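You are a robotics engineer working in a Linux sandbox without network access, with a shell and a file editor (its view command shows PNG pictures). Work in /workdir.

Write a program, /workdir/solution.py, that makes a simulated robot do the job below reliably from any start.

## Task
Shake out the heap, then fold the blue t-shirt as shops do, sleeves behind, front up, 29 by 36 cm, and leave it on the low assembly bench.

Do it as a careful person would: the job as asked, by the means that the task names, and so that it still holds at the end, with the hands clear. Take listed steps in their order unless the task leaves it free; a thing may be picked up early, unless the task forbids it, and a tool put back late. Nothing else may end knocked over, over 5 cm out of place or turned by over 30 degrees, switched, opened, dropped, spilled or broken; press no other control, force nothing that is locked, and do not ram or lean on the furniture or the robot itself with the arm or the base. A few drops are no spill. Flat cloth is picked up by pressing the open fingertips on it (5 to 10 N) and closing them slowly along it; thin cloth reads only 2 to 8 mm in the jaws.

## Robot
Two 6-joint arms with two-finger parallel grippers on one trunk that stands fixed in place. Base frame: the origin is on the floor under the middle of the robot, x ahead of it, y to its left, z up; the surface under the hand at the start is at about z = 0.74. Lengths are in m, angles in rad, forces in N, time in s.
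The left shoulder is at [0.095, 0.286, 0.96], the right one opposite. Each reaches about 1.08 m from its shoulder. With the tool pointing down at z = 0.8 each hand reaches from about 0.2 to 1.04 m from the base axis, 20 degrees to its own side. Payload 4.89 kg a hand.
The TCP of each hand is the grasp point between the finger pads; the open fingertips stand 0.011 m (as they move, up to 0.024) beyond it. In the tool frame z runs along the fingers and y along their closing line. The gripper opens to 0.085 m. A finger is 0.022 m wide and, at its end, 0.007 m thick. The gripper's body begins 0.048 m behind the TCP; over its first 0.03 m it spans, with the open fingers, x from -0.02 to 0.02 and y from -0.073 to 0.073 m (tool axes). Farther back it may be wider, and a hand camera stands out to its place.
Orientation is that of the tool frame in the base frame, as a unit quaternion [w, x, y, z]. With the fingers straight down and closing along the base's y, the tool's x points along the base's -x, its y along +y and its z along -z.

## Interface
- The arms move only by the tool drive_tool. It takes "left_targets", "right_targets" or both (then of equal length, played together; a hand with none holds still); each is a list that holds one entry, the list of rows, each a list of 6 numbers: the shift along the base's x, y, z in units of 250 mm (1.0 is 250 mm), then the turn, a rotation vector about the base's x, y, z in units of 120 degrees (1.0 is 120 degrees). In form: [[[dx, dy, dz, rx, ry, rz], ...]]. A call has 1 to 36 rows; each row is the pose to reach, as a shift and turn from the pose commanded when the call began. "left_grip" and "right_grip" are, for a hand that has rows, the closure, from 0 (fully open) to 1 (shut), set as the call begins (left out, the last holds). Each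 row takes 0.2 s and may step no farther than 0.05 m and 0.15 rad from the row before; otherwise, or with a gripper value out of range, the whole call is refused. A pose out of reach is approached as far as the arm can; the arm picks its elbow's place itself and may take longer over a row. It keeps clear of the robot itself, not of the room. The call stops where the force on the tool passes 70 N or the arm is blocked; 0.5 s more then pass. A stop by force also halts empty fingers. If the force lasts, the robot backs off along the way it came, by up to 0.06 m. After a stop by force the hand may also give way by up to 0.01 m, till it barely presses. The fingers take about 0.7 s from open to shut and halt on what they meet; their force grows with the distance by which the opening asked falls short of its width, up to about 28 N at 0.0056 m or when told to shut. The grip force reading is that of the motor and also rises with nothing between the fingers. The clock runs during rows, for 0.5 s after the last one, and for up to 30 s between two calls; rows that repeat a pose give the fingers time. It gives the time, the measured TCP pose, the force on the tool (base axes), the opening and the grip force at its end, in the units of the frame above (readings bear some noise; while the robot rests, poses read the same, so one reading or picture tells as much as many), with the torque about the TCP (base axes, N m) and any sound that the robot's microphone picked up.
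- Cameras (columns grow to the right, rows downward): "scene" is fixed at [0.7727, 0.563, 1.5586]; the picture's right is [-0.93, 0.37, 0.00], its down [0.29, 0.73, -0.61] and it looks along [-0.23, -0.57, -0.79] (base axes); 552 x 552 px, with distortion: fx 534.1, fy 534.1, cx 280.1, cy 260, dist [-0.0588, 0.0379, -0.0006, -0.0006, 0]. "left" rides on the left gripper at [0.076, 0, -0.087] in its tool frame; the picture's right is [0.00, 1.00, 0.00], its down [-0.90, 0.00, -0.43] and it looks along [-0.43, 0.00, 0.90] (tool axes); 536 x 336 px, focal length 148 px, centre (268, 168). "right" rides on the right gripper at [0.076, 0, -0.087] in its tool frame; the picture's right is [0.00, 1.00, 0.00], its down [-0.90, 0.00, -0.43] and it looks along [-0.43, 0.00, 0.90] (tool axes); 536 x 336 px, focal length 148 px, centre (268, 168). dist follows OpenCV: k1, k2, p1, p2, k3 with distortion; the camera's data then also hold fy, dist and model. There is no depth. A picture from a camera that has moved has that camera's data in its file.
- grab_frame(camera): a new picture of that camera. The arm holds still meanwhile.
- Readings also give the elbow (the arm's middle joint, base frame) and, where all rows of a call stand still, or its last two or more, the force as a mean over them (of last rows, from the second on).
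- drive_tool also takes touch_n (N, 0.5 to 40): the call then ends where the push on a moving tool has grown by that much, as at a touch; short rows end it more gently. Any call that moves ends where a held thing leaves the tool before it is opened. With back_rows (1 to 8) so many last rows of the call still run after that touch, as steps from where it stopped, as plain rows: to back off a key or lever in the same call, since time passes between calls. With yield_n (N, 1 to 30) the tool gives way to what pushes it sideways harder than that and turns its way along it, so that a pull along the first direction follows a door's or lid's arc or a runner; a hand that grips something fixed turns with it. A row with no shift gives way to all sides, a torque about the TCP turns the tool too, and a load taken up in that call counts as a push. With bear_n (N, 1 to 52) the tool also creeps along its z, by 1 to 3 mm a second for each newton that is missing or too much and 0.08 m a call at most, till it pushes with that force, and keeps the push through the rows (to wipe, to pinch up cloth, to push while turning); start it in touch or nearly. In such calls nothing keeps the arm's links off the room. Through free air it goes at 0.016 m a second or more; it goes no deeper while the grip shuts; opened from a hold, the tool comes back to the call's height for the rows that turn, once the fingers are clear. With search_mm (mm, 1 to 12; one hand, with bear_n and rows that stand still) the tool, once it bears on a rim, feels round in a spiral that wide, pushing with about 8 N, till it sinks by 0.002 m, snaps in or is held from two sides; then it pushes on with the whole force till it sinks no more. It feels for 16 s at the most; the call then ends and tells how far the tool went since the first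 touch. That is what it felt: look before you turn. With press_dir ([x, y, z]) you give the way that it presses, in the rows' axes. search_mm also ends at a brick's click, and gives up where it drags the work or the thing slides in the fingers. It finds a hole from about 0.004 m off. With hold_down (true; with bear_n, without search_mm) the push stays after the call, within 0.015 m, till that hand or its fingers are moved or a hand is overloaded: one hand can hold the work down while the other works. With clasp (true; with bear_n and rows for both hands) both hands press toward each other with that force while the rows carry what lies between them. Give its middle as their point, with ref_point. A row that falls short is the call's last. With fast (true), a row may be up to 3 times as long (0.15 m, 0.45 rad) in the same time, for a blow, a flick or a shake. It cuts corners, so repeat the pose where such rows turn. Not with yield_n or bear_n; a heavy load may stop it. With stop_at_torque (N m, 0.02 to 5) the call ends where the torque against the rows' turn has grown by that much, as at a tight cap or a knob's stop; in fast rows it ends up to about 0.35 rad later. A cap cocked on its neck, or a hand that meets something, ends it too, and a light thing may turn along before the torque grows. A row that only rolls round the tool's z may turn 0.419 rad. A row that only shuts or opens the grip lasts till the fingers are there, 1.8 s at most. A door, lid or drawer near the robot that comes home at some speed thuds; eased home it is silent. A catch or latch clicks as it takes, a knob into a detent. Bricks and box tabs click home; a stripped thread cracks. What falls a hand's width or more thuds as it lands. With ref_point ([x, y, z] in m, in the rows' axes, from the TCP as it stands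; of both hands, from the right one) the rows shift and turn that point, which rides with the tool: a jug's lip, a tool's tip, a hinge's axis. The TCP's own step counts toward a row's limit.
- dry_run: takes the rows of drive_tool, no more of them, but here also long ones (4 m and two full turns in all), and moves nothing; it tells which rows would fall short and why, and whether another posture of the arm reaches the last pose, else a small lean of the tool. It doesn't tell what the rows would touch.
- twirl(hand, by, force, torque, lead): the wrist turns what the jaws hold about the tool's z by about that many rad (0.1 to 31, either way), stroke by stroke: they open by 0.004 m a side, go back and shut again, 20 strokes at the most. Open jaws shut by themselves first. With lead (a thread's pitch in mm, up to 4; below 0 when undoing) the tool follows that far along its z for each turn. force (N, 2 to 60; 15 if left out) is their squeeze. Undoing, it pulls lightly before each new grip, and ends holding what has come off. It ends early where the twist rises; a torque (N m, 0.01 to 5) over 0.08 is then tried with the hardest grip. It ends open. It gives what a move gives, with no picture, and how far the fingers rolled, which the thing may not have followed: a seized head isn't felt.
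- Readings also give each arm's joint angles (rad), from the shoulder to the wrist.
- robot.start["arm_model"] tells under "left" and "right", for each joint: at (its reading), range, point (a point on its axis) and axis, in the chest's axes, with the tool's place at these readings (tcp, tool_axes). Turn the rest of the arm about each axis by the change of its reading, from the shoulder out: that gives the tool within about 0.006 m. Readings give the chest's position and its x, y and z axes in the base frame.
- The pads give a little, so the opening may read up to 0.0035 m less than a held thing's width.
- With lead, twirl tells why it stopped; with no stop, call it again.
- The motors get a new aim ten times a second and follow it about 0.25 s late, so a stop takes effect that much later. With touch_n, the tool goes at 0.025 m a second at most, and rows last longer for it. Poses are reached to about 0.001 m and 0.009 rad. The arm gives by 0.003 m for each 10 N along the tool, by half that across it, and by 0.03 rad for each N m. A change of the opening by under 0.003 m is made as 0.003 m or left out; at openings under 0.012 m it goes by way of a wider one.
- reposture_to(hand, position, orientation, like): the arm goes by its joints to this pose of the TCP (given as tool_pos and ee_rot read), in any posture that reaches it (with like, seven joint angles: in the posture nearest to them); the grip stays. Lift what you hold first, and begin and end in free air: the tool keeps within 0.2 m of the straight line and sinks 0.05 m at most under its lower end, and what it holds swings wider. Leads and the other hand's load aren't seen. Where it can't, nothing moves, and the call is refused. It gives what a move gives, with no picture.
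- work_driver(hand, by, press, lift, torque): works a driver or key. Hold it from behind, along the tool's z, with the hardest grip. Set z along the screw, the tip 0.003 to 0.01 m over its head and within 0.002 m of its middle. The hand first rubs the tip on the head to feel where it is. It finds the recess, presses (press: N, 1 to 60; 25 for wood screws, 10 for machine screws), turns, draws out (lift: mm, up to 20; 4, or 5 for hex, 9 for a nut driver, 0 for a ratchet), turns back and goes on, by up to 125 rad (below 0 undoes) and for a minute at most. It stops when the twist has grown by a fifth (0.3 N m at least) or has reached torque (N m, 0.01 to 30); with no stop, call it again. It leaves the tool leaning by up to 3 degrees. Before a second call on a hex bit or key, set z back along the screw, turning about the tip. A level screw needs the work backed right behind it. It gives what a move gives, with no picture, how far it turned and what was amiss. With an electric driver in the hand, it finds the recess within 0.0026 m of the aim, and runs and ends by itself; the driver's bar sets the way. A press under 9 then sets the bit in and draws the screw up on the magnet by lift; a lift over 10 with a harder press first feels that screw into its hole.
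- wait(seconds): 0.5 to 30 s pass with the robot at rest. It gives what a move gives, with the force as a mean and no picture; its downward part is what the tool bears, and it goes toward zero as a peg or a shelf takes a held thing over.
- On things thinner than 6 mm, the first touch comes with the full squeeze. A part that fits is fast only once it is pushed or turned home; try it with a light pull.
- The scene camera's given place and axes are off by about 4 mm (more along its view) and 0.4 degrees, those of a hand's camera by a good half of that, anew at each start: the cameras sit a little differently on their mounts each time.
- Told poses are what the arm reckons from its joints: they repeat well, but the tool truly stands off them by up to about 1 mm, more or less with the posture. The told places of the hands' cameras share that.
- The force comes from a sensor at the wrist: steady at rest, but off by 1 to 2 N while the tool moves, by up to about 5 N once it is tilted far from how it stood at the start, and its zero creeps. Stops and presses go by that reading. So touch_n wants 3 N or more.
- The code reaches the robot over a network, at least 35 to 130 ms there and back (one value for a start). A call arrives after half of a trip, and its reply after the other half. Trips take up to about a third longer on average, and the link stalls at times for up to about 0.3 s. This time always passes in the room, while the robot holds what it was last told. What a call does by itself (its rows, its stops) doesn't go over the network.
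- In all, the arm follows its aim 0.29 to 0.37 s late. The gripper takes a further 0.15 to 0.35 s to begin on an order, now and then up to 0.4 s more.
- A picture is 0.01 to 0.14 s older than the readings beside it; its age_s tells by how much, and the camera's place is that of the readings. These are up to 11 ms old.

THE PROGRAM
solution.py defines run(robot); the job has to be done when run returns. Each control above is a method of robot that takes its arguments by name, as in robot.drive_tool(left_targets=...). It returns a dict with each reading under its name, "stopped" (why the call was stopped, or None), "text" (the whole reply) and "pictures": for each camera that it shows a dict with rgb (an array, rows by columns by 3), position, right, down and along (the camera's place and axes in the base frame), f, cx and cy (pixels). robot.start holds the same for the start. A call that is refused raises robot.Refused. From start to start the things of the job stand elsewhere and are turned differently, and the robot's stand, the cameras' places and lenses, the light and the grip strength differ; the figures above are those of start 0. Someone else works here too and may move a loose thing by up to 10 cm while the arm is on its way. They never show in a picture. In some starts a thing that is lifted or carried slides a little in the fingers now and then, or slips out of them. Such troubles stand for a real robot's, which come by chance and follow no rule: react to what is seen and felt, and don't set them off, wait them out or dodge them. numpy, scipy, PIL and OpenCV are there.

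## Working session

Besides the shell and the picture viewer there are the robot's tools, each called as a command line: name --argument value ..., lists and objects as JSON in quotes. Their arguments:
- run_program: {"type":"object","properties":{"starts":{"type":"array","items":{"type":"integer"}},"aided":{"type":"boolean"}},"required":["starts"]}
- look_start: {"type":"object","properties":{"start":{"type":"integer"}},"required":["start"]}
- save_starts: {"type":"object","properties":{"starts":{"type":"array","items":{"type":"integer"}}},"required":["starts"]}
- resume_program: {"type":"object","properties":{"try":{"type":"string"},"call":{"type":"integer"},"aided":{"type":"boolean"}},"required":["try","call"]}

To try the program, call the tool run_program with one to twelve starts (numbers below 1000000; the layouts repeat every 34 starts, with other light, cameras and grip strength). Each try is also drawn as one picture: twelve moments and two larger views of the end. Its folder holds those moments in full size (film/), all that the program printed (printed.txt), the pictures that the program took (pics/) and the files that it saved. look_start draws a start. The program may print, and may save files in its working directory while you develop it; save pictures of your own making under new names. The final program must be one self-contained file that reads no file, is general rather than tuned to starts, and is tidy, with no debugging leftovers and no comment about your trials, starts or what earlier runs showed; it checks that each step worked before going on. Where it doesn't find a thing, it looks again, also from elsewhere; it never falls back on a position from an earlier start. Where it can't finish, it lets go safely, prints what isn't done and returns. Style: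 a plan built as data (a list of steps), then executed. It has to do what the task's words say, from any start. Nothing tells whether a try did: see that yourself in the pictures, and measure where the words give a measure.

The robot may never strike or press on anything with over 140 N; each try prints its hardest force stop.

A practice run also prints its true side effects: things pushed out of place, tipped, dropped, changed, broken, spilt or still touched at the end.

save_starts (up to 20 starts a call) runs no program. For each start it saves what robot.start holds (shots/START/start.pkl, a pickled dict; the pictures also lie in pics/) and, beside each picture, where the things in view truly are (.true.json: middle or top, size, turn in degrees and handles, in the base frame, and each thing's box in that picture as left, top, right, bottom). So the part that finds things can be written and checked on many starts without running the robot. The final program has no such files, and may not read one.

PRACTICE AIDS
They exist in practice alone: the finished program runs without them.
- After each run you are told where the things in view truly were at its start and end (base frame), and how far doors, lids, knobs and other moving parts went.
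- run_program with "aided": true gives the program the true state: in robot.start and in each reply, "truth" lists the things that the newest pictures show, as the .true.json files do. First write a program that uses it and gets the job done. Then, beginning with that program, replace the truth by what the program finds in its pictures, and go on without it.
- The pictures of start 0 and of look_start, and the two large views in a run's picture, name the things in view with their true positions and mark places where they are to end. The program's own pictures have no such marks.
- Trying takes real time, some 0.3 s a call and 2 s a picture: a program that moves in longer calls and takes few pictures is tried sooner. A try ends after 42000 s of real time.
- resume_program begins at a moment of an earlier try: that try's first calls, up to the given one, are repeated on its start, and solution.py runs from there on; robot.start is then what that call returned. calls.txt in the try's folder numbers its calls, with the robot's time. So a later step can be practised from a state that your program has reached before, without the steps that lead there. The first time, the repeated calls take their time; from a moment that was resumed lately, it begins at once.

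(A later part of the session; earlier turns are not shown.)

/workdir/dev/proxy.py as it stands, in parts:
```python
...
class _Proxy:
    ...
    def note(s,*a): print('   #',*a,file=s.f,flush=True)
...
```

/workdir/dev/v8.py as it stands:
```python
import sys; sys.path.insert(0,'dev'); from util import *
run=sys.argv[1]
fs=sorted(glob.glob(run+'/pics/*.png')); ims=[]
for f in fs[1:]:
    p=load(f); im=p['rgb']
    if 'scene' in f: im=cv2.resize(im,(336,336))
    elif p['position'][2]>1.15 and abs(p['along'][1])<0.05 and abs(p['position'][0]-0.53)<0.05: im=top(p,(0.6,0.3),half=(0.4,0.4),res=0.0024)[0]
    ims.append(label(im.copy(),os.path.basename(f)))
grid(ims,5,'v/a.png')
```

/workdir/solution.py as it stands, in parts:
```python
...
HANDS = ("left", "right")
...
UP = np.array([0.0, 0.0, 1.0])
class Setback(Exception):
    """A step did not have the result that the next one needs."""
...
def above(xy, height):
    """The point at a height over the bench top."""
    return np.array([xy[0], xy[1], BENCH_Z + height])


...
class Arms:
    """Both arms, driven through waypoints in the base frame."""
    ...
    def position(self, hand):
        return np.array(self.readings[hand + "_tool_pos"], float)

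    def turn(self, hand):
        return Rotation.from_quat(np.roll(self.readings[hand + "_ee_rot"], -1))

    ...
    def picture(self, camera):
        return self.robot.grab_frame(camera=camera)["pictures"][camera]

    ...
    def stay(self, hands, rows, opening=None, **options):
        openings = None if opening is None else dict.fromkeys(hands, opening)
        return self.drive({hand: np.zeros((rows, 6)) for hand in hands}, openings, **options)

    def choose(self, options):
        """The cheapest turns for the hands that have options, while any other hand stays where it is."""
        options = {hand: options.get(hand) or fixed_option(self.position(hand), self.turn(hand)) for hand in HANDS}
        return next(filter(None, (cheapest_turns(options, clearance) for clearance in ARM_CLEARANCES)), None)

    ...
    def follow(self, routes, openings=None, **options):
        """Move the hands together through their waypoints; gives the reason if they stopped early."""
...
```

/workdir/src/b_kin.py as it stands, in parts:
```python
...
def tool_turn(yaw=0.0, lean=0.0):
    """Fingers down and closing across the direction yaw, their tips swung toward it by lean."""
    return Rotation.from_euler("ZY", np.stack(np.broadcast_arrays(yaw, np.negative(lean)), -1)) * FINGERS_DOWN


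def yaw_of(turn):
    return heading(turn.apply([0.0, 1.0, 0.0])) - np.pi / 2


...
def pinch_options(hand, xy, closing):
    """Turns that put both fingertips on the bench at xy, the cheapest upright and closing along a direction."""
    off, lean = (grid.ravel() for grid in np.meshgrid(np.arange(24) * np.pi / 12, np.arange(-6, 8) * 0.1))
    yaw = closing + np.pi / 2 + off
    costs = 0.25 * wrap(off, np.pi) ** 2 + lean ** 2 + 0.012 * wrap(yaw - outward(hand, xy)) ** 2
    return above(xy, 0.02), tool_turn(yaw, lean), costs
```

```bash
cd /workdir; python3 - <<'E'
s=open('/workdir/src/b_kin.py').read()
s=s.replace("np.arange(-6, 8) * 0.1","np.arange(-8, 8) * 0.1")
open('/workdir/src/b_kin.py','w').write(s)
E
cat > dev/e4.py <<'E'
W=Waypoint
def run(robot):
    A=Arms(robot)
    R={}
    def look(x=0.55,y=0.36,z=0.55):
        A.follow({'left':[W(above((x,y),z),tool_turn(0,-0.1),0.7)],'right':[W(above((0.4,-0.15),0.3),tool_turn(0.9,0.5),0.7)]},dict.fromkeys(HANDS,0.085))
        A.picture('left'); A.picture('scene')
    def pinch(spots):
        R.update(A.choose({h:pinch_options(h,np.array(xy),cl) for h,(xy,cl) in spots.items()}))
        note('pinch',{h:(spots[h][0],round(yaw_of(R[h]),2),round(np.arccos(-R[h].as_matrix()[2,2].clip(-1,1)),2)) for h in spots})
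        H={'left':(0.3,0.12,0.04,0.028),'right':(0.1,0.04,0.032,0.028)}
        A.follow({h:[W(above(spots[h][0],z),R[h],sp) for z,sp in zip(H[h],(0.6,0.45,0.3,0.1))] for h in spots},dict.fromkeys(spots,0.05))
        if max(np.linalg.norm(A.position(h)-above(spots[h][0],0.028)) for h in spots)>0.015: raise Setback('short')
        A.stay(spots,2,bear_n=7,press_dir=[0,0,-1]); A.stay(spots,3,0.0,bear_n=7,press_dir=[0,0,-1])
    def carry(spots,paths):
        A.follow({h:[W(above(np.array(spots[h][0])+d,z),R[h],sp) for d,z,sp in paths[h]] for h in spots})
    def pics():
        for c in ('left','right','scene'): A.picture(c)
    def release():
        A.stay(HANDS,3,0.04)
        A.follow({h:[W(A.position(h)+z*UP,A.turn(h),0.3)] for h,z in zip(HANDS,(0.16,0.07))})
    yc=0.362
    for s in (-1,1):
        y=yc+s*0.145; o=np.array([0,s]); drag=0.145 if s<0 else 0.0
        spots={'left':((0.895,y),np.pi/2),'right':((0.315,y),np.pi/2)}
        pinch(spots)
        carry(spots,{'left':[(-0.02*o,0.10,0.25),((-0.07 if s<0 else -0.17)*o,0.24 if s<0 else 0.21,0.25)],'right':[(-0.01*o,0.06,0.25),((0 if s<0 else -0.12)*o,0.13,0.25)]}); pics()
        carry(spots,{h:[((drag-0.09)*o,z,0.25),((drag-0.005)*o,0.05,0.2),((drag+0.005)*o,0.035,0.1)] for h,z in zip(HANDS,(0.12,0.10))})
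        release(); look(0.55,0.25); yc-=drag
    o=np.array([-1.,0])
    spots={'left':((0.597,yc+0.12),0.0),'right':((0.597,yc-0.12),0.0)}
    pinch(spots)
    carry(spots,dict.fromkeys(HANDS,[(-0.02*o,0.12,0.25),(-0.14*o,0.33,0.3)])); pics()
    carry(spots,dict.fromkeys(HANDS,[(0.14*o,0.10,0.25),(0.21*o,0.05,0.2),(0.22*o,0.04,0.1)]))
    release(); look(0.55,0.25,0.35)
E
cat src/*.py dev/e4.py dev/proxy.py > solution.py; V=1 python3 dev/mock0.py 13; grep '#' /tmp/log.txt
```

```text
0.0 {'left': '0.0 0.1 0.1 0.1 0.2 0.2 0.2 0.3 0.3', 'right': '0.1 0.1 0.2 0.3 0.3 0.4 0.4 0.5 0.5'}
2.5 {'left': '0.3 0.3 0.3 0.3 0.3 0.3', 'right': '0.5 0.5 0.5 0.5 0.5 0.5'}
4.4 {'left': '0.3 0.3', 'right': '0.5 0.5'}
5.5 {'left': '0.3 0.3 0.3', 'right': '0.5 0.5 0.5'}
6.8 {'left': '0.3 0.3 0.3 0.3 0.3', 'right': '0.5 0.5 0.5 0.5 0.5'}
8.5 {'left': '0.3 0.3 0.3 0.3 0.3 0.3 0.3 0.3', 'right': '0.5 0.5 0.5 0.5 0.5 0.5 0.5 0.5'}
10.8 {'left': '0.3 0.3 0.3', 'right': '0.5 0.5 0.5'}
12.1 {'left': '0.3 0.3 0.3', 'right': '0.5 0.5 0.5'}
13.4 {'left': '0.2 0.2 0.1 0.0 0.0 0.1', 'right': '0.5 0.5 0.5 0.5 0.5 0.5'}
15.3 {'left': '0.0 0.0 0.0 0.1 0.1 0.2 0.2 0.2 0.2 0.2 0.2 0.2', 'right': '0.5 0.5 0.6 0.6 0.6 0.6 0.6 0.6 0.6 0.6 0.6 0.6'}
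18.4 {'left': '0.2 0.2', 'right': '0.6 0.6'}
19.5 {'left': '0.2 0.2 0.2', 'right': '0.6 0.6 0.6'}
20.8 {'left': '0.2 0.2 0.2 0.2 0.3 0.3', 'right': '0.6 0.6 0.6 0.6 0.7 0.7'}
22.7 {'left': '0.3 0.2 0.2 0.2 0.2 0.2 0.2', 'right': '0.7 0.7 0.7 0.7 0.7 0.7 0.6'}
24.8 {'left': '0.2 0.2 0.2', 'right': '0.6 0.6 0.6'}
26.1 {'left': '0.2 0.2 0.2', 'right': '0.6 0.6 0.6'}
27.4 {'left': '0.1 0.1 0.0 0.0 0.0 0.1', 'right': '0.6 0.6 0.6 0.6 0.5 0.5'}
29.3 {'left': '0.1 0.1 0.1 0.0 0.0 0.0 0.0 0.0 0.0 0.0 0.0 0.0', 'right': '0.4 0.3 0.3 0.2 0.1 0.0 0.0 0.0 0.0 0.0 0.0 0.0'}
32.4 {'left': '0.0 0.0', 'right': '0.0 0.0'}
33.5 {'left': '0.0 0.0 0.0', 'right': '0.0 0.0 0.0'}
34.8 {'left': '0.0 0.0 0.0 0.0 0.0 0.0 0.0', 'right': '0.0 0.0 0.0 0.0 0.1 0.1 0.1'}
36.9 {'left': '0.0 0.0 0.0 0.0 0.0 0.0 0.0 0.0 0.0 0.0 0.0 0.0', 'right': '0.1 0.1 0.1 0.1 0.0 0.0 0.0 0.0 0.0 0.0 0.0 0.0'}
40.0 {'left': '0.0 0.0 0.0', 'right': '0.0 0.0 0.0'}
41.3 {'left': '0.0 0.0 0.0', 'right': '0.0 0.0 0.0'}
42.6 {'left': '0.0 0.0 0.1 0.1 0.1 0.1', 'right': '0.1 0.2 0.3 0.3 0.4 0.5'}
13 44.5 0.9803051948547363
   # pinch {'left': ((0.895, 0.217), -0.26, np.float64(0.3)), 'right': ((0.315, 0.217), -3.67, np.float64(0.5))}
   # pinch {'left': ((0.895, 0.362), -0.0, np.float64(0.2)), 'right': ((0.315, 0.362), -3.67, np.float64(0.6))}
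   # pinch {'left': ((0.597, 0.33699999999999997), -1.57, np.float64(0.0)), 'right': ((0.597, 0.097), 1.57, np.float64(0.0))}
```

resume_program --try "005_start13" --call 65 --aided true

```text
start 13: the program ran to its end; ended at 173 s after 39 calls; force stops 0; side effects: none; picture: runs/009_start13/film.png
truly, at the start (base frame, m): low assembly bench top [0.635, 0.33, 0.74], turned -90.0 degrees; blue work t-shirt middle [0.492, 0.247, 0.785], its own corners (two of the hem, then the upper outer ends) [[0.363, 0.247, 0.746], [0.501, 0.271, 0.742], [0.39, 0.125, 0.741], [0.414, 0.311, 0.741]], the middle of its top edge [0.622, 0.219, 0.745], 13% lying open; white laundry tote middle [0.731, -0.172, 0.777], turned 172.0 degrees; red plug middle [0.524, 0.788, 0.747], turned -90.0 degrees; red plug middle [0.524, 0.812, 0.747], turned -90.0 degrees; red lead middle [0.681, 0.8, 0.743]; yellow plug middle [0.524, 0.835, 0.747], turned -90.0 degrees; yellow plug middle [0.524, 0.859, 0.747], turned -90.0 degrees
truly, at the end (base frame, m): low assembly bench top [0.635, 0.33, 0.74], turned -90.0 degrees; blue work t-shirt middle [0.52, 0.218, 0.753], its own corners (two of the hem, then the upper outer ends) [[0.631, 0.335, 0.755], [0.635, 0.093, 0.742], [0.601, 0.143, 0.759], [0.602, 0.278, 0.745]], the middle of its top edge [0.704, 0.207, 0.742], 35% lying open; white laundry tote middle [0.731, -0.172, 0.777], turned 172.0 degrees
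```

```bash
cd /workdir; cut -c1-230 runs/009_start13/log.txt; python3 dev/v8.py runs/009_start13; ls runs/009_start13 runs/009_start13/pics
```

```text
   # pinch {'left': ((0.895, 0.217), -0.26, np.float64(0.3)), 'right': ((0.315, 0.217), -3.67, np.float64(0.5))}
1 [29] t=113.8 pinch n=12 L(0.895 0.217 0.770) w50.2 F(0.2 -0.9 0.2) R(0.315 0.217 0.768) w50.5 F(-0.3 1.9 0.6) 
2 [73] t=115.0 pinch/stay n=2 L(0.895 0.217 0.765) w50.2 F(0.3 -0.5 3.2) R(0.315 0.217 0.767) w50.8 F(-1.6 1.2 8.3) 
3 [392] t=121.1 pinch/stay n=3 L(0.895 0.217 0.768) w5.0 F(-0.5 -0.9 7.6) R(0.315 0.218 0.768) w3.3 F(-0.5 -0.4 9.0) 
4 [456] t=122.9 carry n=5 L(0.895 0.288 0.976) w4.3 F(-1.1 -0.7 -1.1) R(0.315 0.216 0.867) w3.3 F(1.2 1.7 -0.7) 
5 pic left pics (0.64, [[0.3, 0.559, 0.742], [0.311, 0.186, 0.783], [0.846, 0.265, 0.759], [0.812, 0.577, 0.741]], [0.941, 0.33, 0.834])
6 pic right pics (0.65, [[0.3, 0.559, 0.742], [0.312, 0.186, 0.783], [0.847, 0.253, 0.759], [0.812, 0.577, 0.741]], [0.942, 0.33, 0.834])
7 pic scene pics (0.65, [[0.3, 0.559, 0.742], [0.312, 0.185, 0.783], [0.848, 0.249, 0.759], [0.812, 0.577, 0.741]], [0.942, 0.33, 0.834])
8 [573] t=125.7 carry n=8 L(0.895 0.066 0.775) w4.3 F(0.0 -0.4 1.1) R(0.315 0.067 0.775) w3.3 F(0.0 2.2 0.4) 
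9 [620] t=127.7 release/stay n=3 L(0.895 0.067 0.775) w40.3 F(-0.1 -0.7 0.5) R(0.314 0.068 0.775) w40.3 F(0.3 1.7 -0.3) 
10 [643] t=129.0 release n=3 L(0.895 0.067 0.935) w40.3 F(0.4 -1.0 -0.6) R(0.314 0.067 0.845) w40.3 F(-0.3 1.3 -0.3) 
11 [647] t=131.0 look n=6 L(0.550 0.250 1.290) w85.1 F(0.0 0.4 0.0) R(0.400 -0.149 1.040) w84.8 F(-2.4 -0.9 -0.7) 
12 pic left look (0.8, [[0.28, 0.455, 0.742], [0.292, 0.089, 0.742], [0.82, 0.21, 0.747], [0.809, 0.532, 0.741]], [0.941, 0.191, 0.742])
13 pic scene look (0.8, [[0.28, 0.455, 0.742], [0.292, 0.089, 0.742], [0.82, 0.21, 0.747], [0.809, 0.532, 0.741]], [0.941, 0.191, 0.742])
   # pinch {'left': ((0.895, 0.362), -0.0, np.float64(0.2)), 'right': ((0.315, 0.362), -3.67, np.float64(0.6))}
14 [680] t=134.5 pinch n=12 L(0.895 0.362 0.769) w50.2 F(0.0 -0.5 1.1) R(0.315 0.361 0.768) w50.2 F(-0.4 2.1 -0.3) 
15 [719] t=135.6 pinch/stay n=2 L(0.896 0.362 0.764) w50.2 F(0.6 -0.8 2.7) R(0.315 0.362 0.767) w50.5 F(-1.8 1.3 9.4) 
16 [781] t=138.4 pinch/stay n=3 L(0.896 0.362 0.767) w5.3 F(-1.1 -0.3 7.0) R(0.316 0.361 0.768) w2.6 F(-0.7 3.1 7.2) 
17 [861] t=140.4 carry n=6 L(0.894 0.192 0.946) w5.0 F(-0.6 -0.5 -0.4) R(0.315 0.242 0.866) w2.6 F(0.2 2.2 -0.6) 
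18 pic left pics (0.37, [[0.288, 0.269, 0.774], [0.297, 0.103, 0.742], [0.821, 0.214, 0.743], [0.841, 0.221, 0.757]], [0.946, 0.176, 0.78])
19 pic right pics (0.37, [[0.288, 0.263, 0.774], [0.297, 0.103, 0.742], [0.821, 0.214, 0.743], [0.841, 0.22, 0.757]], [0.946, 0.178, 0.78])
20 pic scene pics (0.37, [[0.288, 0.266, 0.774], [0.297, 0.103, 0.742], [0.821, 0.214, 0.743], [0.84, 0.22, 0.757]], [0.946, 0.176, 0.78])
21 [926] t=143.2 carry n=7 L(0.895 0.367 0.776) w5.0 F(0.2 -0.7 0.8) R(0.314 0.367 0.775) w2.6 F(0.3 1.9 -0.8) 
22 [1000] t=145.1 release/stay n=3 L(0.895 0.367 0.776) w39.9 F(0.3 -0.8 0.7) R(0.315 0.367 0.775) w39.9 F(-0.5 2.2 -1.0) 
23 [1019] t=146.5 release n=3 L(0.895 0.367 0.935) w39.9 F(0.3 0.1 -0.3) R(0.315 0.367 0.845) w39.9 F(0.1 2.4 -0.9) 
24 [1024] t=149.4 look n=6 L(0.551 0.250 1.291) w84.8 F(-0.2 0.4 0.2) R(0.399 -0.150 1.040) w85.1 F(-1.9 -0.9 -1.0) 
25 pic left look (0.62, [[0.277, 0.321, 0.743], [0.297, 0.106, 0.742], [0.821, 0.216, 0.741], [0.813, 0.246, 0.741]], [0.944, 0.219, 0.742])
26 pic scene look (0.62, [[0.277, 0.321, 0.743], [0.297, 0.106, 0.742], [0.821, 0.216, 0.741], [0.813, 0.246, 0.741]], [0.944, 0.219, 0.742])
   # pinch {'left': ((0.597, 0.33699999999999997), -1.57, np.float64(0.0)), 'right': ((0.597, 0.097), 1.57, np.float64(0.0))}
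27 [1081] t=153.7 pinch n=12 L(0.597 0.337 0.768) w50.2 F(0.3 0.3 0.9) R(0.598 0.097 0.769) w50.5 F(-0.8 -0.5 2.1) 
28 [1148] t=154.9 pinch/stay n=2 L(0.597 0.337 0.765) w50.2 F(-0.2 0.7 4.8) R(0.597 0.097 0.766) w50.5 F(-0.4 -0.2 3.0) 
29 [1304] t=161.0 pinch/stay n=3 L(0.596 0.337 0.768) w6.9 F(-1.1 0.5 7.1) R(0.598 0.097 0.769) w7.3 F(0.4 -1.4 7.4) 
30 [1384] t=163.4 carry n=7 L(0.737 0.337 1.067) w6.3 F(-0.3 0.5 -0.4) R(0.737 0.097 1.068) w7.3 F(-0.4 -0.1 -0.6) 
31 pic left pics (0.13, [[0.722, 0.337, 0.744], [0.741, 0.096, 0.746], [0.729, 0.144, 0.806], [0.756, 0.273, 0.799]], [0.82, 0.208, 0.742])
32 pic right pics (0.14, [[0.704, 0.336, 0.745], [0.732, 0.104, 0.746], [0.722, 0.151, 0.808], [0.751, 0.276, 0.798]], [0.82, 0.208, 0.742])
33 pic scene pics (0.14, [[0.706, 0.335, 0.745], [0.731, 0.108, 0.746], [0.728, 0.157, 0.808], [0.752, 0.277, 0.798]], [0.82, 0.208, 0.742])
34 [1524] t=166.9 carry n=12 L(0.377 0.337 0.781) w6.3 F(1.2 0.0 2.1) R(0.376 0.097 0.780) w7.3 F(1.3 0.0 1.5) 
35 [1591] t=168.9 release/stay n=3 L(0.377 0.337 0.780) w40.3 F(0.3 0.1 0.7) R(0.376 0.097 0.780) w39.9 F(0.3 0.1 0.5) 
36 [1636] t=170.3 release n=3 L(0.377 0.337 0.941) w40.3 F(-0.2 0.3 -0.3) R(0.376 0.097 0.850) w39.9 F(0.3 0.2 0.3) 
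37 [1641] t=172.3 look n=6 L(0.550 0.250 1.089) w85.1 F(-0.5 0.7 -0.5) R(0.400 -0.150 1.040) w85.1 F(-2.2 -0.5 -0.9) 
38 pic left look (0.35, [[0.631, 0.335, 0.755], [0.635, 0.093, 0.742], [0.601, 0.143, 0.759], [0.602, 0.278, 0.745]], [0.704, 0.207, 0.742])
39 pic scene look (0.35, [[0.631, 0.335, 0.755], [0.635, 0.093, 0.742], [0.601, 0.143, 0.759], [0.602, 0.278, 0.745]], [0.704, 0.207, 0.742])
runs/009_start13:
calls.txt
film
film.png
log.txt
pics
printed.txt
rec.pkl
solution.py

runs/009_start13/pics:
084_left.json
084_left.png
090_left.json
090_left.png
091_right.json
091_right.png
092_scene.json
092_scene.png
098_left.json
098_left.png
099_scene.json
099_scene.png
105_left.json
105_left.png
106_right.json
106_right.png
107_scene.json
107_scene.png
113_left.json
113_left.png
114_scene.json
114_scene.png
120_left.json
120_left.png
121_right.json
121_right.png
122_scene.json
122_scene.png
127_left.json
127_left.png
129_scene.json
129_scene.png
```

```bash
cd /workdir; cat src/a_head.py src/b_kin.py src/c_motion.py
```

```text
"""Shake out a heaped t-shirt and fold it as shops do: sleeves behind, front up."""
from dataclasses import dataclass

import cv2
import numpy as np
from scipy import ndimage, optimize
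from scipy.spatial import cKDTree
from scipy.spatial.transform import Rotation

HANDS = ("left", "right")
BENCH_Z = 0.74
UP = np.array([0.0, 0.0, 1.0])


class Setback(Exception):
    """A step did not have the result that the next one needs."""


# ---------------------------------------------------------------- plane geometry

def unit(v):
    return np.asarray(v, float) / max(np.linalg.norm(v), 1e-9)


def heading(v):
    return float(np.arctan2(v[1], v[0]))


def toward(angle):
    return np.array([np.cos(angle), np.sin(angle)])


def wrap(angle, period=2 * np.pi):
    return (angle + period / 2) % period - period / 2


def above(xy, height):
    """The point at a height over the bench top."""
    return np.array([xy[0], xy[1], BENCH_Z + height])


# ---------------------------------------------------------------- arm geometry

SIDE = {"left": 1.0, "right": -1.0}
ARM_BASE = {hand: np.array([0.06, 0.42 * SIDE[hand], 0.96]) for hand in HANDS}
UPPER_ARM, FOREARM, WRIST_OFFSET, WRIST_LINK, TOOL_LENGTH = 0.425, 0.3922, 0.1335, 0.0999, 0.2422
ARM_RADII = np.repeat([0.068, 0.092, 0.057, 0.101, 0.068, 0.05, 0.042, 0.054], [1, 1, 6, 1, 2, 5, 4, 2])
ARM_CLEARANCES = (0.07, 0.05, 0.03)
FINGERS_DOWN = Rotation.from_matrix(np.diag([-1.0, 1.0, -1.0]))
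LEANS = np.array([(a, b, 0.0) for a in range(-15, 16) for b in range(-15, 16) if np.hypot(a, b) <= 15]) * 0.08


def tool_turn(yaw=0.0, lean=0.0):
    """Fingers down and closing across the direction yaw, their tips swung toward it by lean."""
    return Rotation.from_euler("ZY", np.stack(np.broadcast_arrays(yaw, np.negative(lean)), -1)) * FINGERS_DOWN


def yaw_of(turn):
    return heading(turn.apply([0.0, 1.0, 0.0])) - np.pi / 2


def outward(hand, position):
    return heading(position[:2] - ARM_BASE[hand][:2])


def postures(hand, position, turns):
    """For each turn of the tool at a position: whether it is reached with ease, and spheres that cover the arm."""
    def dot(a, b):
        return np.sum(a * b, axis=-1, keepdims=True)

    mirror = np.array([1.0, SIDE[hand], 1.0])
    axes = turns.as_matrix().reshape(-1, 3, 3)
    tool_x, tool_z = axes[:, :, 0] * mirror, axes[:, :, 2] * mirror
    tcp = (position - ARM_BASE[hand]) * mirror
    wrist = tcp - TOOL_LENGTH * tool_z
    radius = np.hypot(wrist[:, :1], wrist[:, 1:2])
    pan = np.arctan2(wrist[:, 1:2], wrist[:, :1]) + np.arcsin(np.minimum(WRIST_OFFSET / radius, 1.0))
    ahead = np.hstack([np.cos(pan), np.sin(pan), 0 * pan])
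    aside = np.cross(UP, ahead)
    link = dot(tool_z, ahead) * UP - tool_z[:, 2:] * ahead
    link /= np.sqrt(dot(link, link)) + 1e-9
    offset = WRIST_OFFSET * aside
    forearm_end = wrist - WRIST_LINK * link + offset
    span = np.sqrt(dot(forearm_end, forearm_end))
    roll = np.arctan2(dot(link, np.cross(tool_x, tool_z)), -dot(link, tool_x))
    bend = np.arccos(np.clip((UPPER_ARM ** 2 + span ** 2 - FOREARM ** 2) / (2 * UPPER_ARM * span), -1, 1))
    slope = np.arctan2(forearm_end[:, 2:], dot(forearm_end, ahead)) + bend
    elbow = UPPER_ARM * (np.cos(slope) * ahead + np.sin(slope) * UP)
    reached = ((radius > 0.27) & (wrist[:, :1] > 0.19) & (np.abs(dot(tool_z, aside)) < 0.92)
               & (span > 0.19) & (span < 0.803) & (np.abs(roll) < 2.9))
    spheres = ([-0.3 * offset, -1.15 * offset] + [part * elbow - offset for part in np.linspace(0.15, 0.9, 6)]
               + [elbow - part * offset for part in (1.15, 0.55)]
               + [elbow + part * (forearm_end - elbow) for part in np.linspace(0, 1, 5)]
               + [forearm_end - offset / 2, forearm_end - offset - 0.02 * link]
               + [wrist + along * tool_z for along in (-0.025, 0.03, 0.08, 0.13, 0.18)])
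    return reached[:, 0], np.stack(spheres, axis=1) * mirror + ARM_BASE[hand]


def cheapest_turns(options, clearance):
    """Of each hand's (position, turns, costs), the pair that is reached and keeps the arms apart, or None."""
    usable = []
    for hand in HANDS:
        position, turns, costs = options[hand]
        reached, spheres = postures(hand, position, turns)
        order = np.argsort(costs)
        order = order[reached[order] | (len(costs) == 1)]
        usable.append((order, costs[order], spheres[order]))
    (left, left_costs, left_spheres), (right, right_costs, right_spheres) = usable
    limits = (ARM_RADII[:, None] + ARM_RADII + clearance) ** 2
    best, least = None, np.inf
    for index, cost, spheres in zip(left, left_costs, left_spheres):
        others = right_spheres[:np.searchsorted(right_costs, least - cost)]
        if not len(others):
            break
        gaps = np.sum(others ** 2, axis=2, keepdims=True) + np.sum(spheres ** 2, axis=1) - 2 * others @ spheres.T
        clear = np.flatnonzero(np.all(gaps > limits, axis=(1, 2)))
        if len(clear):
            best, least = (index, right[clear[0]]), cost + right_costs[clear[0]]
    return best and {hand: options[hand][1][index] for hand, index in zip(HANDS, best)}


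def fixed_option(position, turn):
    return position, Rotation.concatenate([turn]), np.zeros(1)


def lean_options(position, turn):
    return position, Rotation.from_rotvec(LEANS) * turn, np.sum(LEANS ** 2, axis=1)


def pinch_options(hand, xy, closing):
    """Turns that put both fingertips on the bench at xy, the cheapest upright and closing along a direction."""
    off, lean = (grid.ravel() for grid in np.meshgrid(np.arange(24) * np.pi / 12, np.arange(-8, 8) * 0.1))
    yaw = closing + np.pi / 2 + off
    costs = 0.25 * wrap(off, np.pi) ** 2 + lean ** 2 + 0.012 * wrap(yaw - outward(hand, xy)) ** 2
    return above(xy, 0.02), tool_turn(yaw, lean), costs


# ---------------------------------------------------------------- moving the hands

ROW_TIME, ROW_SHIFT, ROW_TURN, MAX_ROWS = 0.2, 0.25, np.radians(120), 36
FULL_OPENING, EMPTY_OPENING = 0.085, 0.0012


@dataclass
class Waypoint:
    position: np.ndarray
    turn: Rotation
    speed: float = 0.45


class Arms:
    """Both arms, driven through waypoints in the base frame."""

    def __init__(self, robot):
        self.robot = robot
        self.readings = robot.start

    def position(self, hand):
        return np.array(self.readings[hand + "_tool_pos"], float)

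    def turn(self, hand):
        return Rotation.from_quat(np.roll(self.readings[hand + "_ee_rot"], -1))

    def force(self, hand):
        return np.array(self.readings[hand + "_force"], float)

    def opening(self, hand):
        return self.readings[hand + "_gripper_width"]

    def holds(self, hand):
        return EMPTY_OPENING < self.opening(hand) < 0.025

    def picture(self, camera):
        return self.robot.grab_frame(camera=camera)["pictures"][camera]

    def drive(self, rows, openings=None, **options):
        """One call of drive_tool; gives the reason if it stopped early."""
        for hand in rows:
            options[hand + "_targets"] = [np.asarray(rows[hand], float).tolist()]
        for hand, opening in (openings or {}).items():
            options[hand + "_grip"] = 1.0 - opening / FULL_OPENING
        self.readings = self.robot.drive_tool(**options)
        return self.readings["stopped"]

    def stay(self, hands, rows, opening=None, **options):
        openings = None if opening is None else dict.fromkeys(hands, opening)
        return self.drive({hand: np.zeros((rows, 6)) for hand in hands}, openings, **options)

    def choose(self, options):
        """The cheapest turns for the hands that have options, while any other hand stays where it is."""
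        options = {hand: options.get(hand) or fixed_option(self.position(hand), self.turn(hand)) for hand in HANDS}
        return next(filter(None, (cheapest_turns(options, clearance) for clearance in ARM_CLEARANCES)), None)

    def leaned(self, poses):
        """The poses, with the tools leaning as far as reach and the room between the arms demand."""
        turns = self.choose({hand: lean_options(*pose) for hand, pose in poses.items()})
        return {hand: (position, turns[hand] if turns else turn) for hand, (position, turn) in poses.items()}

    def poses_along(self, routes):
        """Row by row, the poses of the hands on routes of equally many waypoints."""
        poses = [{hand: (self.position(hand), self.turn(hand)) for hand in routes}]
        for leg in zip(*routes.values()):
            goal = {hand: (w.position, w.turn) for hand, w in zip(routes, leg)}
            step = min(w.speed for w in leg) * ROW_TIME
            for pose in between(poses[-1], self.leaned(goal), step, 0.3):
                poses += between(poses[-1], self.leaned(pose), 0.148, 0.42)
        return poses

    def follow(self, routes, openings=None, **options):
        """Move the hands together through their waypoints; gives the reason if they stopped early."""
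        poses = self.poses_along(routes)
        while len(poses) > 1:
            rows = {hand: [] for hand in routes}
            for count, pose in enumerate(poses[1:MAX_ROWS + 1], 1):
                for hand, (position, turn) in poses[0].items():
                    rows[hand].append(np.r_[(pose[hand][0] - position) / ROW_SHIFT,
                                            (pose[hand][1] * turn.inv()).as_rotvec() / ROW_TURN])
                if any(np.linalg.norm(rows[hand][-1][3:]) > 1.2 for hand in routes):
                    break
            stopped = self.drive(rows, openings, fast="touch_n" not in options, **options)
            if stopped:
                return stopped
            poses, openings = poses[count:], None
        return None


def between(start, goal, step, turn_step):
    """Evenly spaced poses of the hands after start, up to and with goal."""
    shifts = {hand: goal[hand][0] - start[hand][0] for hand in goal}
    turns = {hand: (goal[hand][1] * start[hand][1].inv()).as_rotvec() for hand in goal}
    count = int(np.ceil(max(max(np.linalg.norm(shifts[hand]) / step, np.linalg.norm(turns[hand]) / turn_step, 1)
                            for hand in goal)))
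    return [{hand: (start[hand][0] + part * shifts[hand], Rotation.from_rotvec(part * turns[hand]) * start[hand][1])
             for hand in goal} for part in np.arange(1, count + 1) / count]
```

```bash
cd /workdir; cat dev/e4.py; cat dev/e3.py; cat dev/proxy.py; cat dev/util.py
```

```text
W=Waypoint
def run(robot):
    A=Arms(robot)
    R={}
    def look(x=0.55,y=0.36,z=0.55):
        A.follow({'left':[W(above((x,y),z),tool_turn(0,-0.1),0.7)],'right':[W(above((0.4,-0.15),0.3),tool_turn(0.9,0.5),0.7)]},dict.fromkeys(HANDS,0.085))
        A.picture('left'); A.picture('scene')
    def pinch(spots):
        R.update(A.choose({h:pinch_options(h,np.array(xy),cl) for h,(xy,cl) in spots.items()}))
        note('pinch',{h:(spots[h][0],round(yaw_of(R[h]),2),round(np.arccos(-R[h].as_matrix()[2,2].clip(-1,1)),2)) for h in spots})
        H={'left':(0.3,0.12,0.04,0.028),'right':(0.1,0.04,0.032,0.028)}
        A.follow({h:[W(above(spots[h][0],z),R[h],sp) for z,sp in zip(H[h],(0.6,0.45,0.3,0.1))] for h in spots},dict.fromkeys(spots,0.05))
        if max(np.linalg.norm(A.position(h)-above(spots[h][0],0.028)) for h in spots)>0.015: raise Setback('short')
        A.stay(spots,2,bear_n=7,press_dir=[0,0,-1]); A.stay(spots,3,0.0,bear_n=7,press_dir=[0,0,-1])
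    def carry(spots,paths):
        A.follow({h:[W(above(np.array(spots[h][0])+d,z),R[h],sp) for d,z,sp in paths[h]] for h in spots})
    def pics():
        for c in ('left','right','scene'): A.picture(c)
    def release():
        A.stay(HANDS,3,0.04)
        A.follow({h:[W(A.position(h)+z*UP,A.turn(h),0.3)] for h,z in zip(HANDS,(0.16,0.07))})
    yc=0.362
    for s in (-1,1):
        y=yc+s*0.145; o=np.array([0,s]); drag=0.145 if s<0 else 0.0
        spots={'left':((0.895,y),np.pi/2),'right':((0.315,y),np.pi/2)}
        pinch(spots)
        carry(spots,{'left':[(-0.02*o,0.10,0.25),((-0.07 if s<0 else -0.17)*o,0.24 if s<0 else 0.21,0.25)],'right':[(-0.01*o,0.06,0.25),((0 if s<0 else -0.12)*o,0.13,0.25)]}); pics()
        carry(spots,{h:[((drag-0.09)*o,z,0.25),((drag-0.005)*o,0.05,0.2),((drag+0.005)*o,0.035,0.1)] for h,z in zip(HANDS,(0.12,0.10))})
        release(); look(0.55,0.25); yc-=drag
    o=np.array([-1.,0])
    spots={'left':((0.597,yc+0.12),0.0),'right':((0.597,yc-0.12),0.0)}
    pinch(spots)
    carry(spots,dict.fromkeys(HANDS,[(-0.02*o,0.12,0.25),(-0.14*o,0.33,0.3)])); pics()
    carry(spots,dict.fromkeys(HANDS,[(0.14*o,0.10,0.25),(0.21*o,0.05,0.2),(0.22*o,0.04,0.1)]))
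    release(); look(0.55,0.25,0.35)
W=Waypoint
def run(robot):
    A=Arms(robot)
    T={t['name']:t for t in robot.truth}
    b=T['low assembly bench']['top']; x0=b[0]-0.4; yb=b[1]+0.44
    t=T['white laundry tote']; a=np.radians(t['yaw']); ya=t['centre'][1]+0.145*abs(np.sin(a))+0.106*abs(np.cos(a)); yc=(ya+yb)/2
    var=int(robot.start['pictures']['scene']['f']*10+robot.start['left_tool_pos'][2]*1e4)
    along=var%2; print('var along',along)
    yaw={}
    def survey():
        A.follow({'left':[W(above((x0+0.36,yc+0.05),0.62),tool_turn(0,-0.1),0.7)],'right':[W(above((0.4,-0.2),0.5),tool_turn(0.9,0.5),0.7)]},dict.fromkeys(HANDS,0.085))
        A.picture('left'); A.picture('scene')
        return np.array(robot.shirt()['own_corners'])
    def pinch(spots):
        R={}
        for h,(xy,cl) in spots.items():
            r=pinch_turn(h,xy,cl) or pinch_turn(h,xy,cl,1.5); note('pinch',h,xy,cl,r); yaw[h]=r[0]; R[h]=tool_turn(*r)
        A.follow({h:[W(above(spots[h][0],0.12),R[h],0.6),W(above(spots[h][0],0.04),R[h],0.3),W(above(spots[h][0],0.026),R[h],0.1)] for h in spots},dict.fromkeys(spots,0.05))
        A.stay(spots,2,bear_n=7); A.stay(spots,3,0.0,bear_n=7)
        A.follow({h:[W(A.position(h)+0.08*UP,R[h],0.25)] for h in spots})
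        if not all(A.holds(h) for h in spots): raise Setback('miss')
    def shake(hs,n=2):
        A.follow({h:[W(A.position(h)+d*UP,A.turn(h),0.74) for d in (-0.12,-0.12,0,0)*n] for h in hs})
    def pair(x,gap,z,sp=0.4): return {h:W(above((x,yc+SIDE[h]*gap/2),z),tool_turn(yaw[h]),sp) for h in HANDS}
    def go(*ps,**k): return A.follow({h:[p[h] for p in ps] for h in HANDS},**k)
    def spread(gap,drop,xs,xe):
        d=heading(A.position('left')-A.position('right'))
        for h in HANDS: yaw[h]+=wrap(np.pi/2-d)
        yaw['left']=np.clip(yaw['left'],-2.0,2.3); yaw['right']=np.clip(yaw['right'],-1.8,2.6)
        z=drop+0.07; xm=0.55
        go({h:W(above(A.position(h),max(0.35,A.position(h)[2]-0.74)),A.turn(h)) for h in HANDS},pair(xm,gap-0.07,z))
        A.follow({h:[W(A.position(h)+[0,SIDE[h]*0.07,0],A.turn(h),0.1)] for h in HANDS},touch_n=3.5)
        gap=np.linalg.norm(A.position('left')-A.position('right')); note('gap',gap); gap-=0.015
        A.follow({h:[W(A.position(h)+[0,-SIDE[h]*0.0075,d],A.turn(h),0.74) for d in (0,)+(-0.1,-0.1,0,0)*2] for h in HANDS})
        for c in ('left','right','scene'): A.picture(c)
        s=np.sign(xe-xs); xs=min(xs,0.8)
        go(pair(xs,gap,z),pair(xs,gap,drop-0.02),pair(xe-s*0.08,gap,0.07,0.3),pair(xe,gap,0.035,0.2))
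        A.stay(HANDS,3,0.05)
        A.follow({h:[W(A.position(h)+0.12*UP,A.turn(h),0.3)] for h in HANDS})
    oc=survey(); c=np.array(robot.shirt()['centre'])
    k=2
    if np.linalg.norm(oc[0]-c)>0.13 and abs(oc[0,1]-c[1])<0.02: k=0
    d=unit((c-oc[k])[:2])
    pinch({'left':(oc[k,:2]+0.018*d,heading(d)+np.pi/2)})
    P=np.array([x0+0.27,ya+0.13]); yaw['left']=0
    A.follow({'left':[W(above(A.position('left'),0.4),A.turn('left')),W(above(P,0.92),tool_turn(0))]})
    shake(['left'])
    rv=W(above(P+[-0.03,-0.03],0.27),tool_turn(1.2,0.1)); r0=W(A.position('right'),A.turn('right'))
    A.picture('right')
    A.follow({'left':[W(above(P,0.72),tool_turn(0)),W(above(P+[0,0.3],0.5),tool_turn(0),0.35),W(above(P+[0,0.56],0.46),tool_turn(0),0.35)],'right':[r0,r0,rv]})
    A.picture('right'); A.picture('scene')
    oc=np.array(robot.shirt()['own_corners']); L=A.position('left')
    k=np.argmax(np.linalg.norm(oc-L,axis=1)); d=unit((L-oc[k])[:2])
    pinch({'right':(oc[k,:2]+0.02*d,heading(d)+np.pi/2)})
    spread(0.72,0.48,x0+0.55,x0+0.1)
    oc=survey(); c=oc[:,:2].mean(0)
    def two(i,j):
        if oc[i,1]+0.3*oc[i,0]<oc[j,1]+0.3*oc[j,0]: i,j=j,i
        c=np.array(robot.shirt()['centre'])
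        cl=heading(oc[i]-oc[j])+(0 if along else np.pi/2)
        pinch({h:(oc[k,:2]+0.025*unit((c-oc[k])[:2]),cl) for h,k in zip(HANDS,(i,j))})
    two(2,3)
    spread(0.65,0.55,x0+0.68,x0+0.14) if (var//2)%2 else spread(0.65,0.55,x0+0.08,x0+0.64)
    oc=survey()
    two(0,1)
    spread(0.39,0.64,x0+0.08,x0+0.68) if (var//4)%2 else spread(0.39,0.64,x0+0.66,x0+0.07)
    survey()
    A.follow({'left':[W(above((x0+0.25,yc),0.35),tool_turn(0,-0.1),0.7)]}); A.picture('left')
    A.follow({'left':[W(above((x0+0.55,yc),0.35),tool_turn(0,-0.1),0.7)]}); A.picture('left')


# ======== development wrapper
import time as _time, pickle as _pickle, traceback as _tb
class _Proxy:
    def __init__(s, robot):
        s._r=robot; s.start=robot.start; s.Refused=robot.Refused; s.t0=_time.time(); s.n=0
        s.f=open('log.txt','w'); s.rec=[]; s.truth=robot.start.get('truth'); s.st=robot.start
        s.rec.append((0,'start',{}, {k:v for k,v in robot.start.items() if k!='pictures'}))
    def shirt(s):
        for t in s.truth or []:
            if 'shirt' in t['name']: return t
    def note(s,*a): print('   #',*a,file=s.f,flush=True)
    def __getattr__(s,name):
        fn=getattr(s._r,name)
        def call(**kw):
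            who='/'.join(f.name for f in _tb.extract_stack()[-6:-1] if f.name not in('drive','follow','run','_run','picture','<module>','main'))
            try: res=fn(**kw)
            except s.Refused as e:
                s.note('REFUSED',who,e); raise
            s.n+=1
            if any('shirt' in t['name'] for t in res.get('truth') or []): s.truth=res['truth']
            s.rec.append((s.n,name,kw,{k:v for k,v in res.items() if k!='pictures'}))
            r3=lambda v,n=3:' '.join(f'{x:.{n}f}' for x in v)
            if name=='grab_frame':
                t=s.shirt()
                print(s.n,'pic',kw['camera'],who,(t['lies_open'],t['own_corners'],t['neck']) if t else '',file=s.f,flush=True)
            elif 'left_tool_pos' in res:
                s.st=res; rows=len((kw.get('left_targets') or kw.get('right_targets') or [[]])[0])
                print(s.n,f"[{_time.time()-s.t0:.0f}] t={res['time_s']:.1f} {who} n={rows}",*[f"{h[0].upper()}({r3(res[h+'_tool_pos'])}) w{res[h+'_gripper_width']*1000:.1f} F({r3(res[h+'_force'],1)})" for h in HANDS if h+'_targets' in kw],*(['STOP',res['stopped']] if res['stopped'] else []),res.get('sound',''),file=s.f,flush=True)
            return res
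        return call
_run=run
def run(robot):
    global note
    p=_Proxy(robot); note=p.note
    try: _run(p)
    except Exception: p.note(_tb.format_exc()); print('CRASH',_tb.format_exc()[-300:])
    _pickle.dump(p.rec,open('rec.pkl','wb'))
import json,glob,pickle,os,numpy as np,cv2
def load(f):
    p=json.load(open(f[:-4]+'.json')); p['rgb']=cv2.imread(f)[...,::-1].copy(); p['file']=f; return p
def proj(p,X):
    d=np.asarray(X,float)-p['position']; z=np.maximum(d@np.array(p['along']),1e-3); x=d@np.array(p['right'])/z; y=d@np.array(p['down'])/z
    if 'dist' in p:
        k1,k2,p1,p2,k3=p['dist']; r=x*x+y*y; s=1+k1*r+k2*r*r+k3*r**3
        x,y=x*s+2*p1*x*y+p2*(r+2*x*x),y*s+p1*(r+2*y*y)+2*p2*x*y
    return np.stack([p['cx']-.5+p['f']*x,p['cy']-.5+p.get('fy',p['f'])*y],-1)
def top(p,c,half=(0.44,0.5),res=0.003,gamma=0.7,z=0.745):
    xs=c[0]+half[0]-np.arange(0,2*half[0]-1e-6,res); ys=c[1]+half[1]-np.arange(0,2*half[1]-1e-6,res)
    X=np.stack([*np.meshgrid(xs,ys,indexing='ij'),np.full((len(xs),len(ys)),z)],-1)
    m=proj(p,X).astype(np.float32); im=cv2.remap(p['rgb'],m[...,0],m[...,1],cv2.INTER_CUBIC)
    return (255*(im/255)**gamma).astype(np.uint8), lambda q:(int((ys[0]-q[1])/res),int((xs[0]-q[0])/res))
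def pics(run):
    """grabbed pictures in order, with the truth and readings at that time"""
    fs=[f for f in sorted(glob.glob(run+'/pics/*.png'),key=lambda f:int(os.path.basename(f).split('_')[0])) if not os.path.basename(f).startswith('000')]
    rec=pickle.load(open(run+'/rec.pkl','rb')); out=[]; st=rec[0][3]; i=0
    for n,name,kw,res in rec:
        if 'left_tool_pos' in res: st=res
        if name=='grab_frame':
            while not fs[i].endswith(kw['camera']+'.png'): i+=1
            p=load(fs[i]); i+=1; p['n']=n; p['cam']=kw['camera']; p['st']=st
            p['truth']=next((t for t in res.get('truth') or [] if 'shirt' in t['name']),None); out.append(p)
    return out
def bench(run):
    s=int(run.rstrip('/').split('start')[-1].split('_')[0])%34
    return json.load(open(f'/workdir/shots/{s}/pics/000_left.true.json'))['things'][0]['top']
def grid(ims,cols,out):
    h=max(i.shape[0] for i in ims); w=max(i.shape[1] for i in ims)
    ims=[cv2.copyMakeBorder(np.ascontiguousarray(i),0,h-i.shape[0],0,w-i.shape[1],cv2.BORDER_CONSTANT) for i in ims]
    while len(ims)%cols: ims.append(ims[0]*0)
    cv2.imwrite(out,np.vstack([np.hstack(ims[i:i+cols]) for i in range(0,len(ims),cols)])[...,::-1])
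def label(im,s): cv2.putText(im,str(s),(3,14),0,0.5,(255,255,0),1); return im
```

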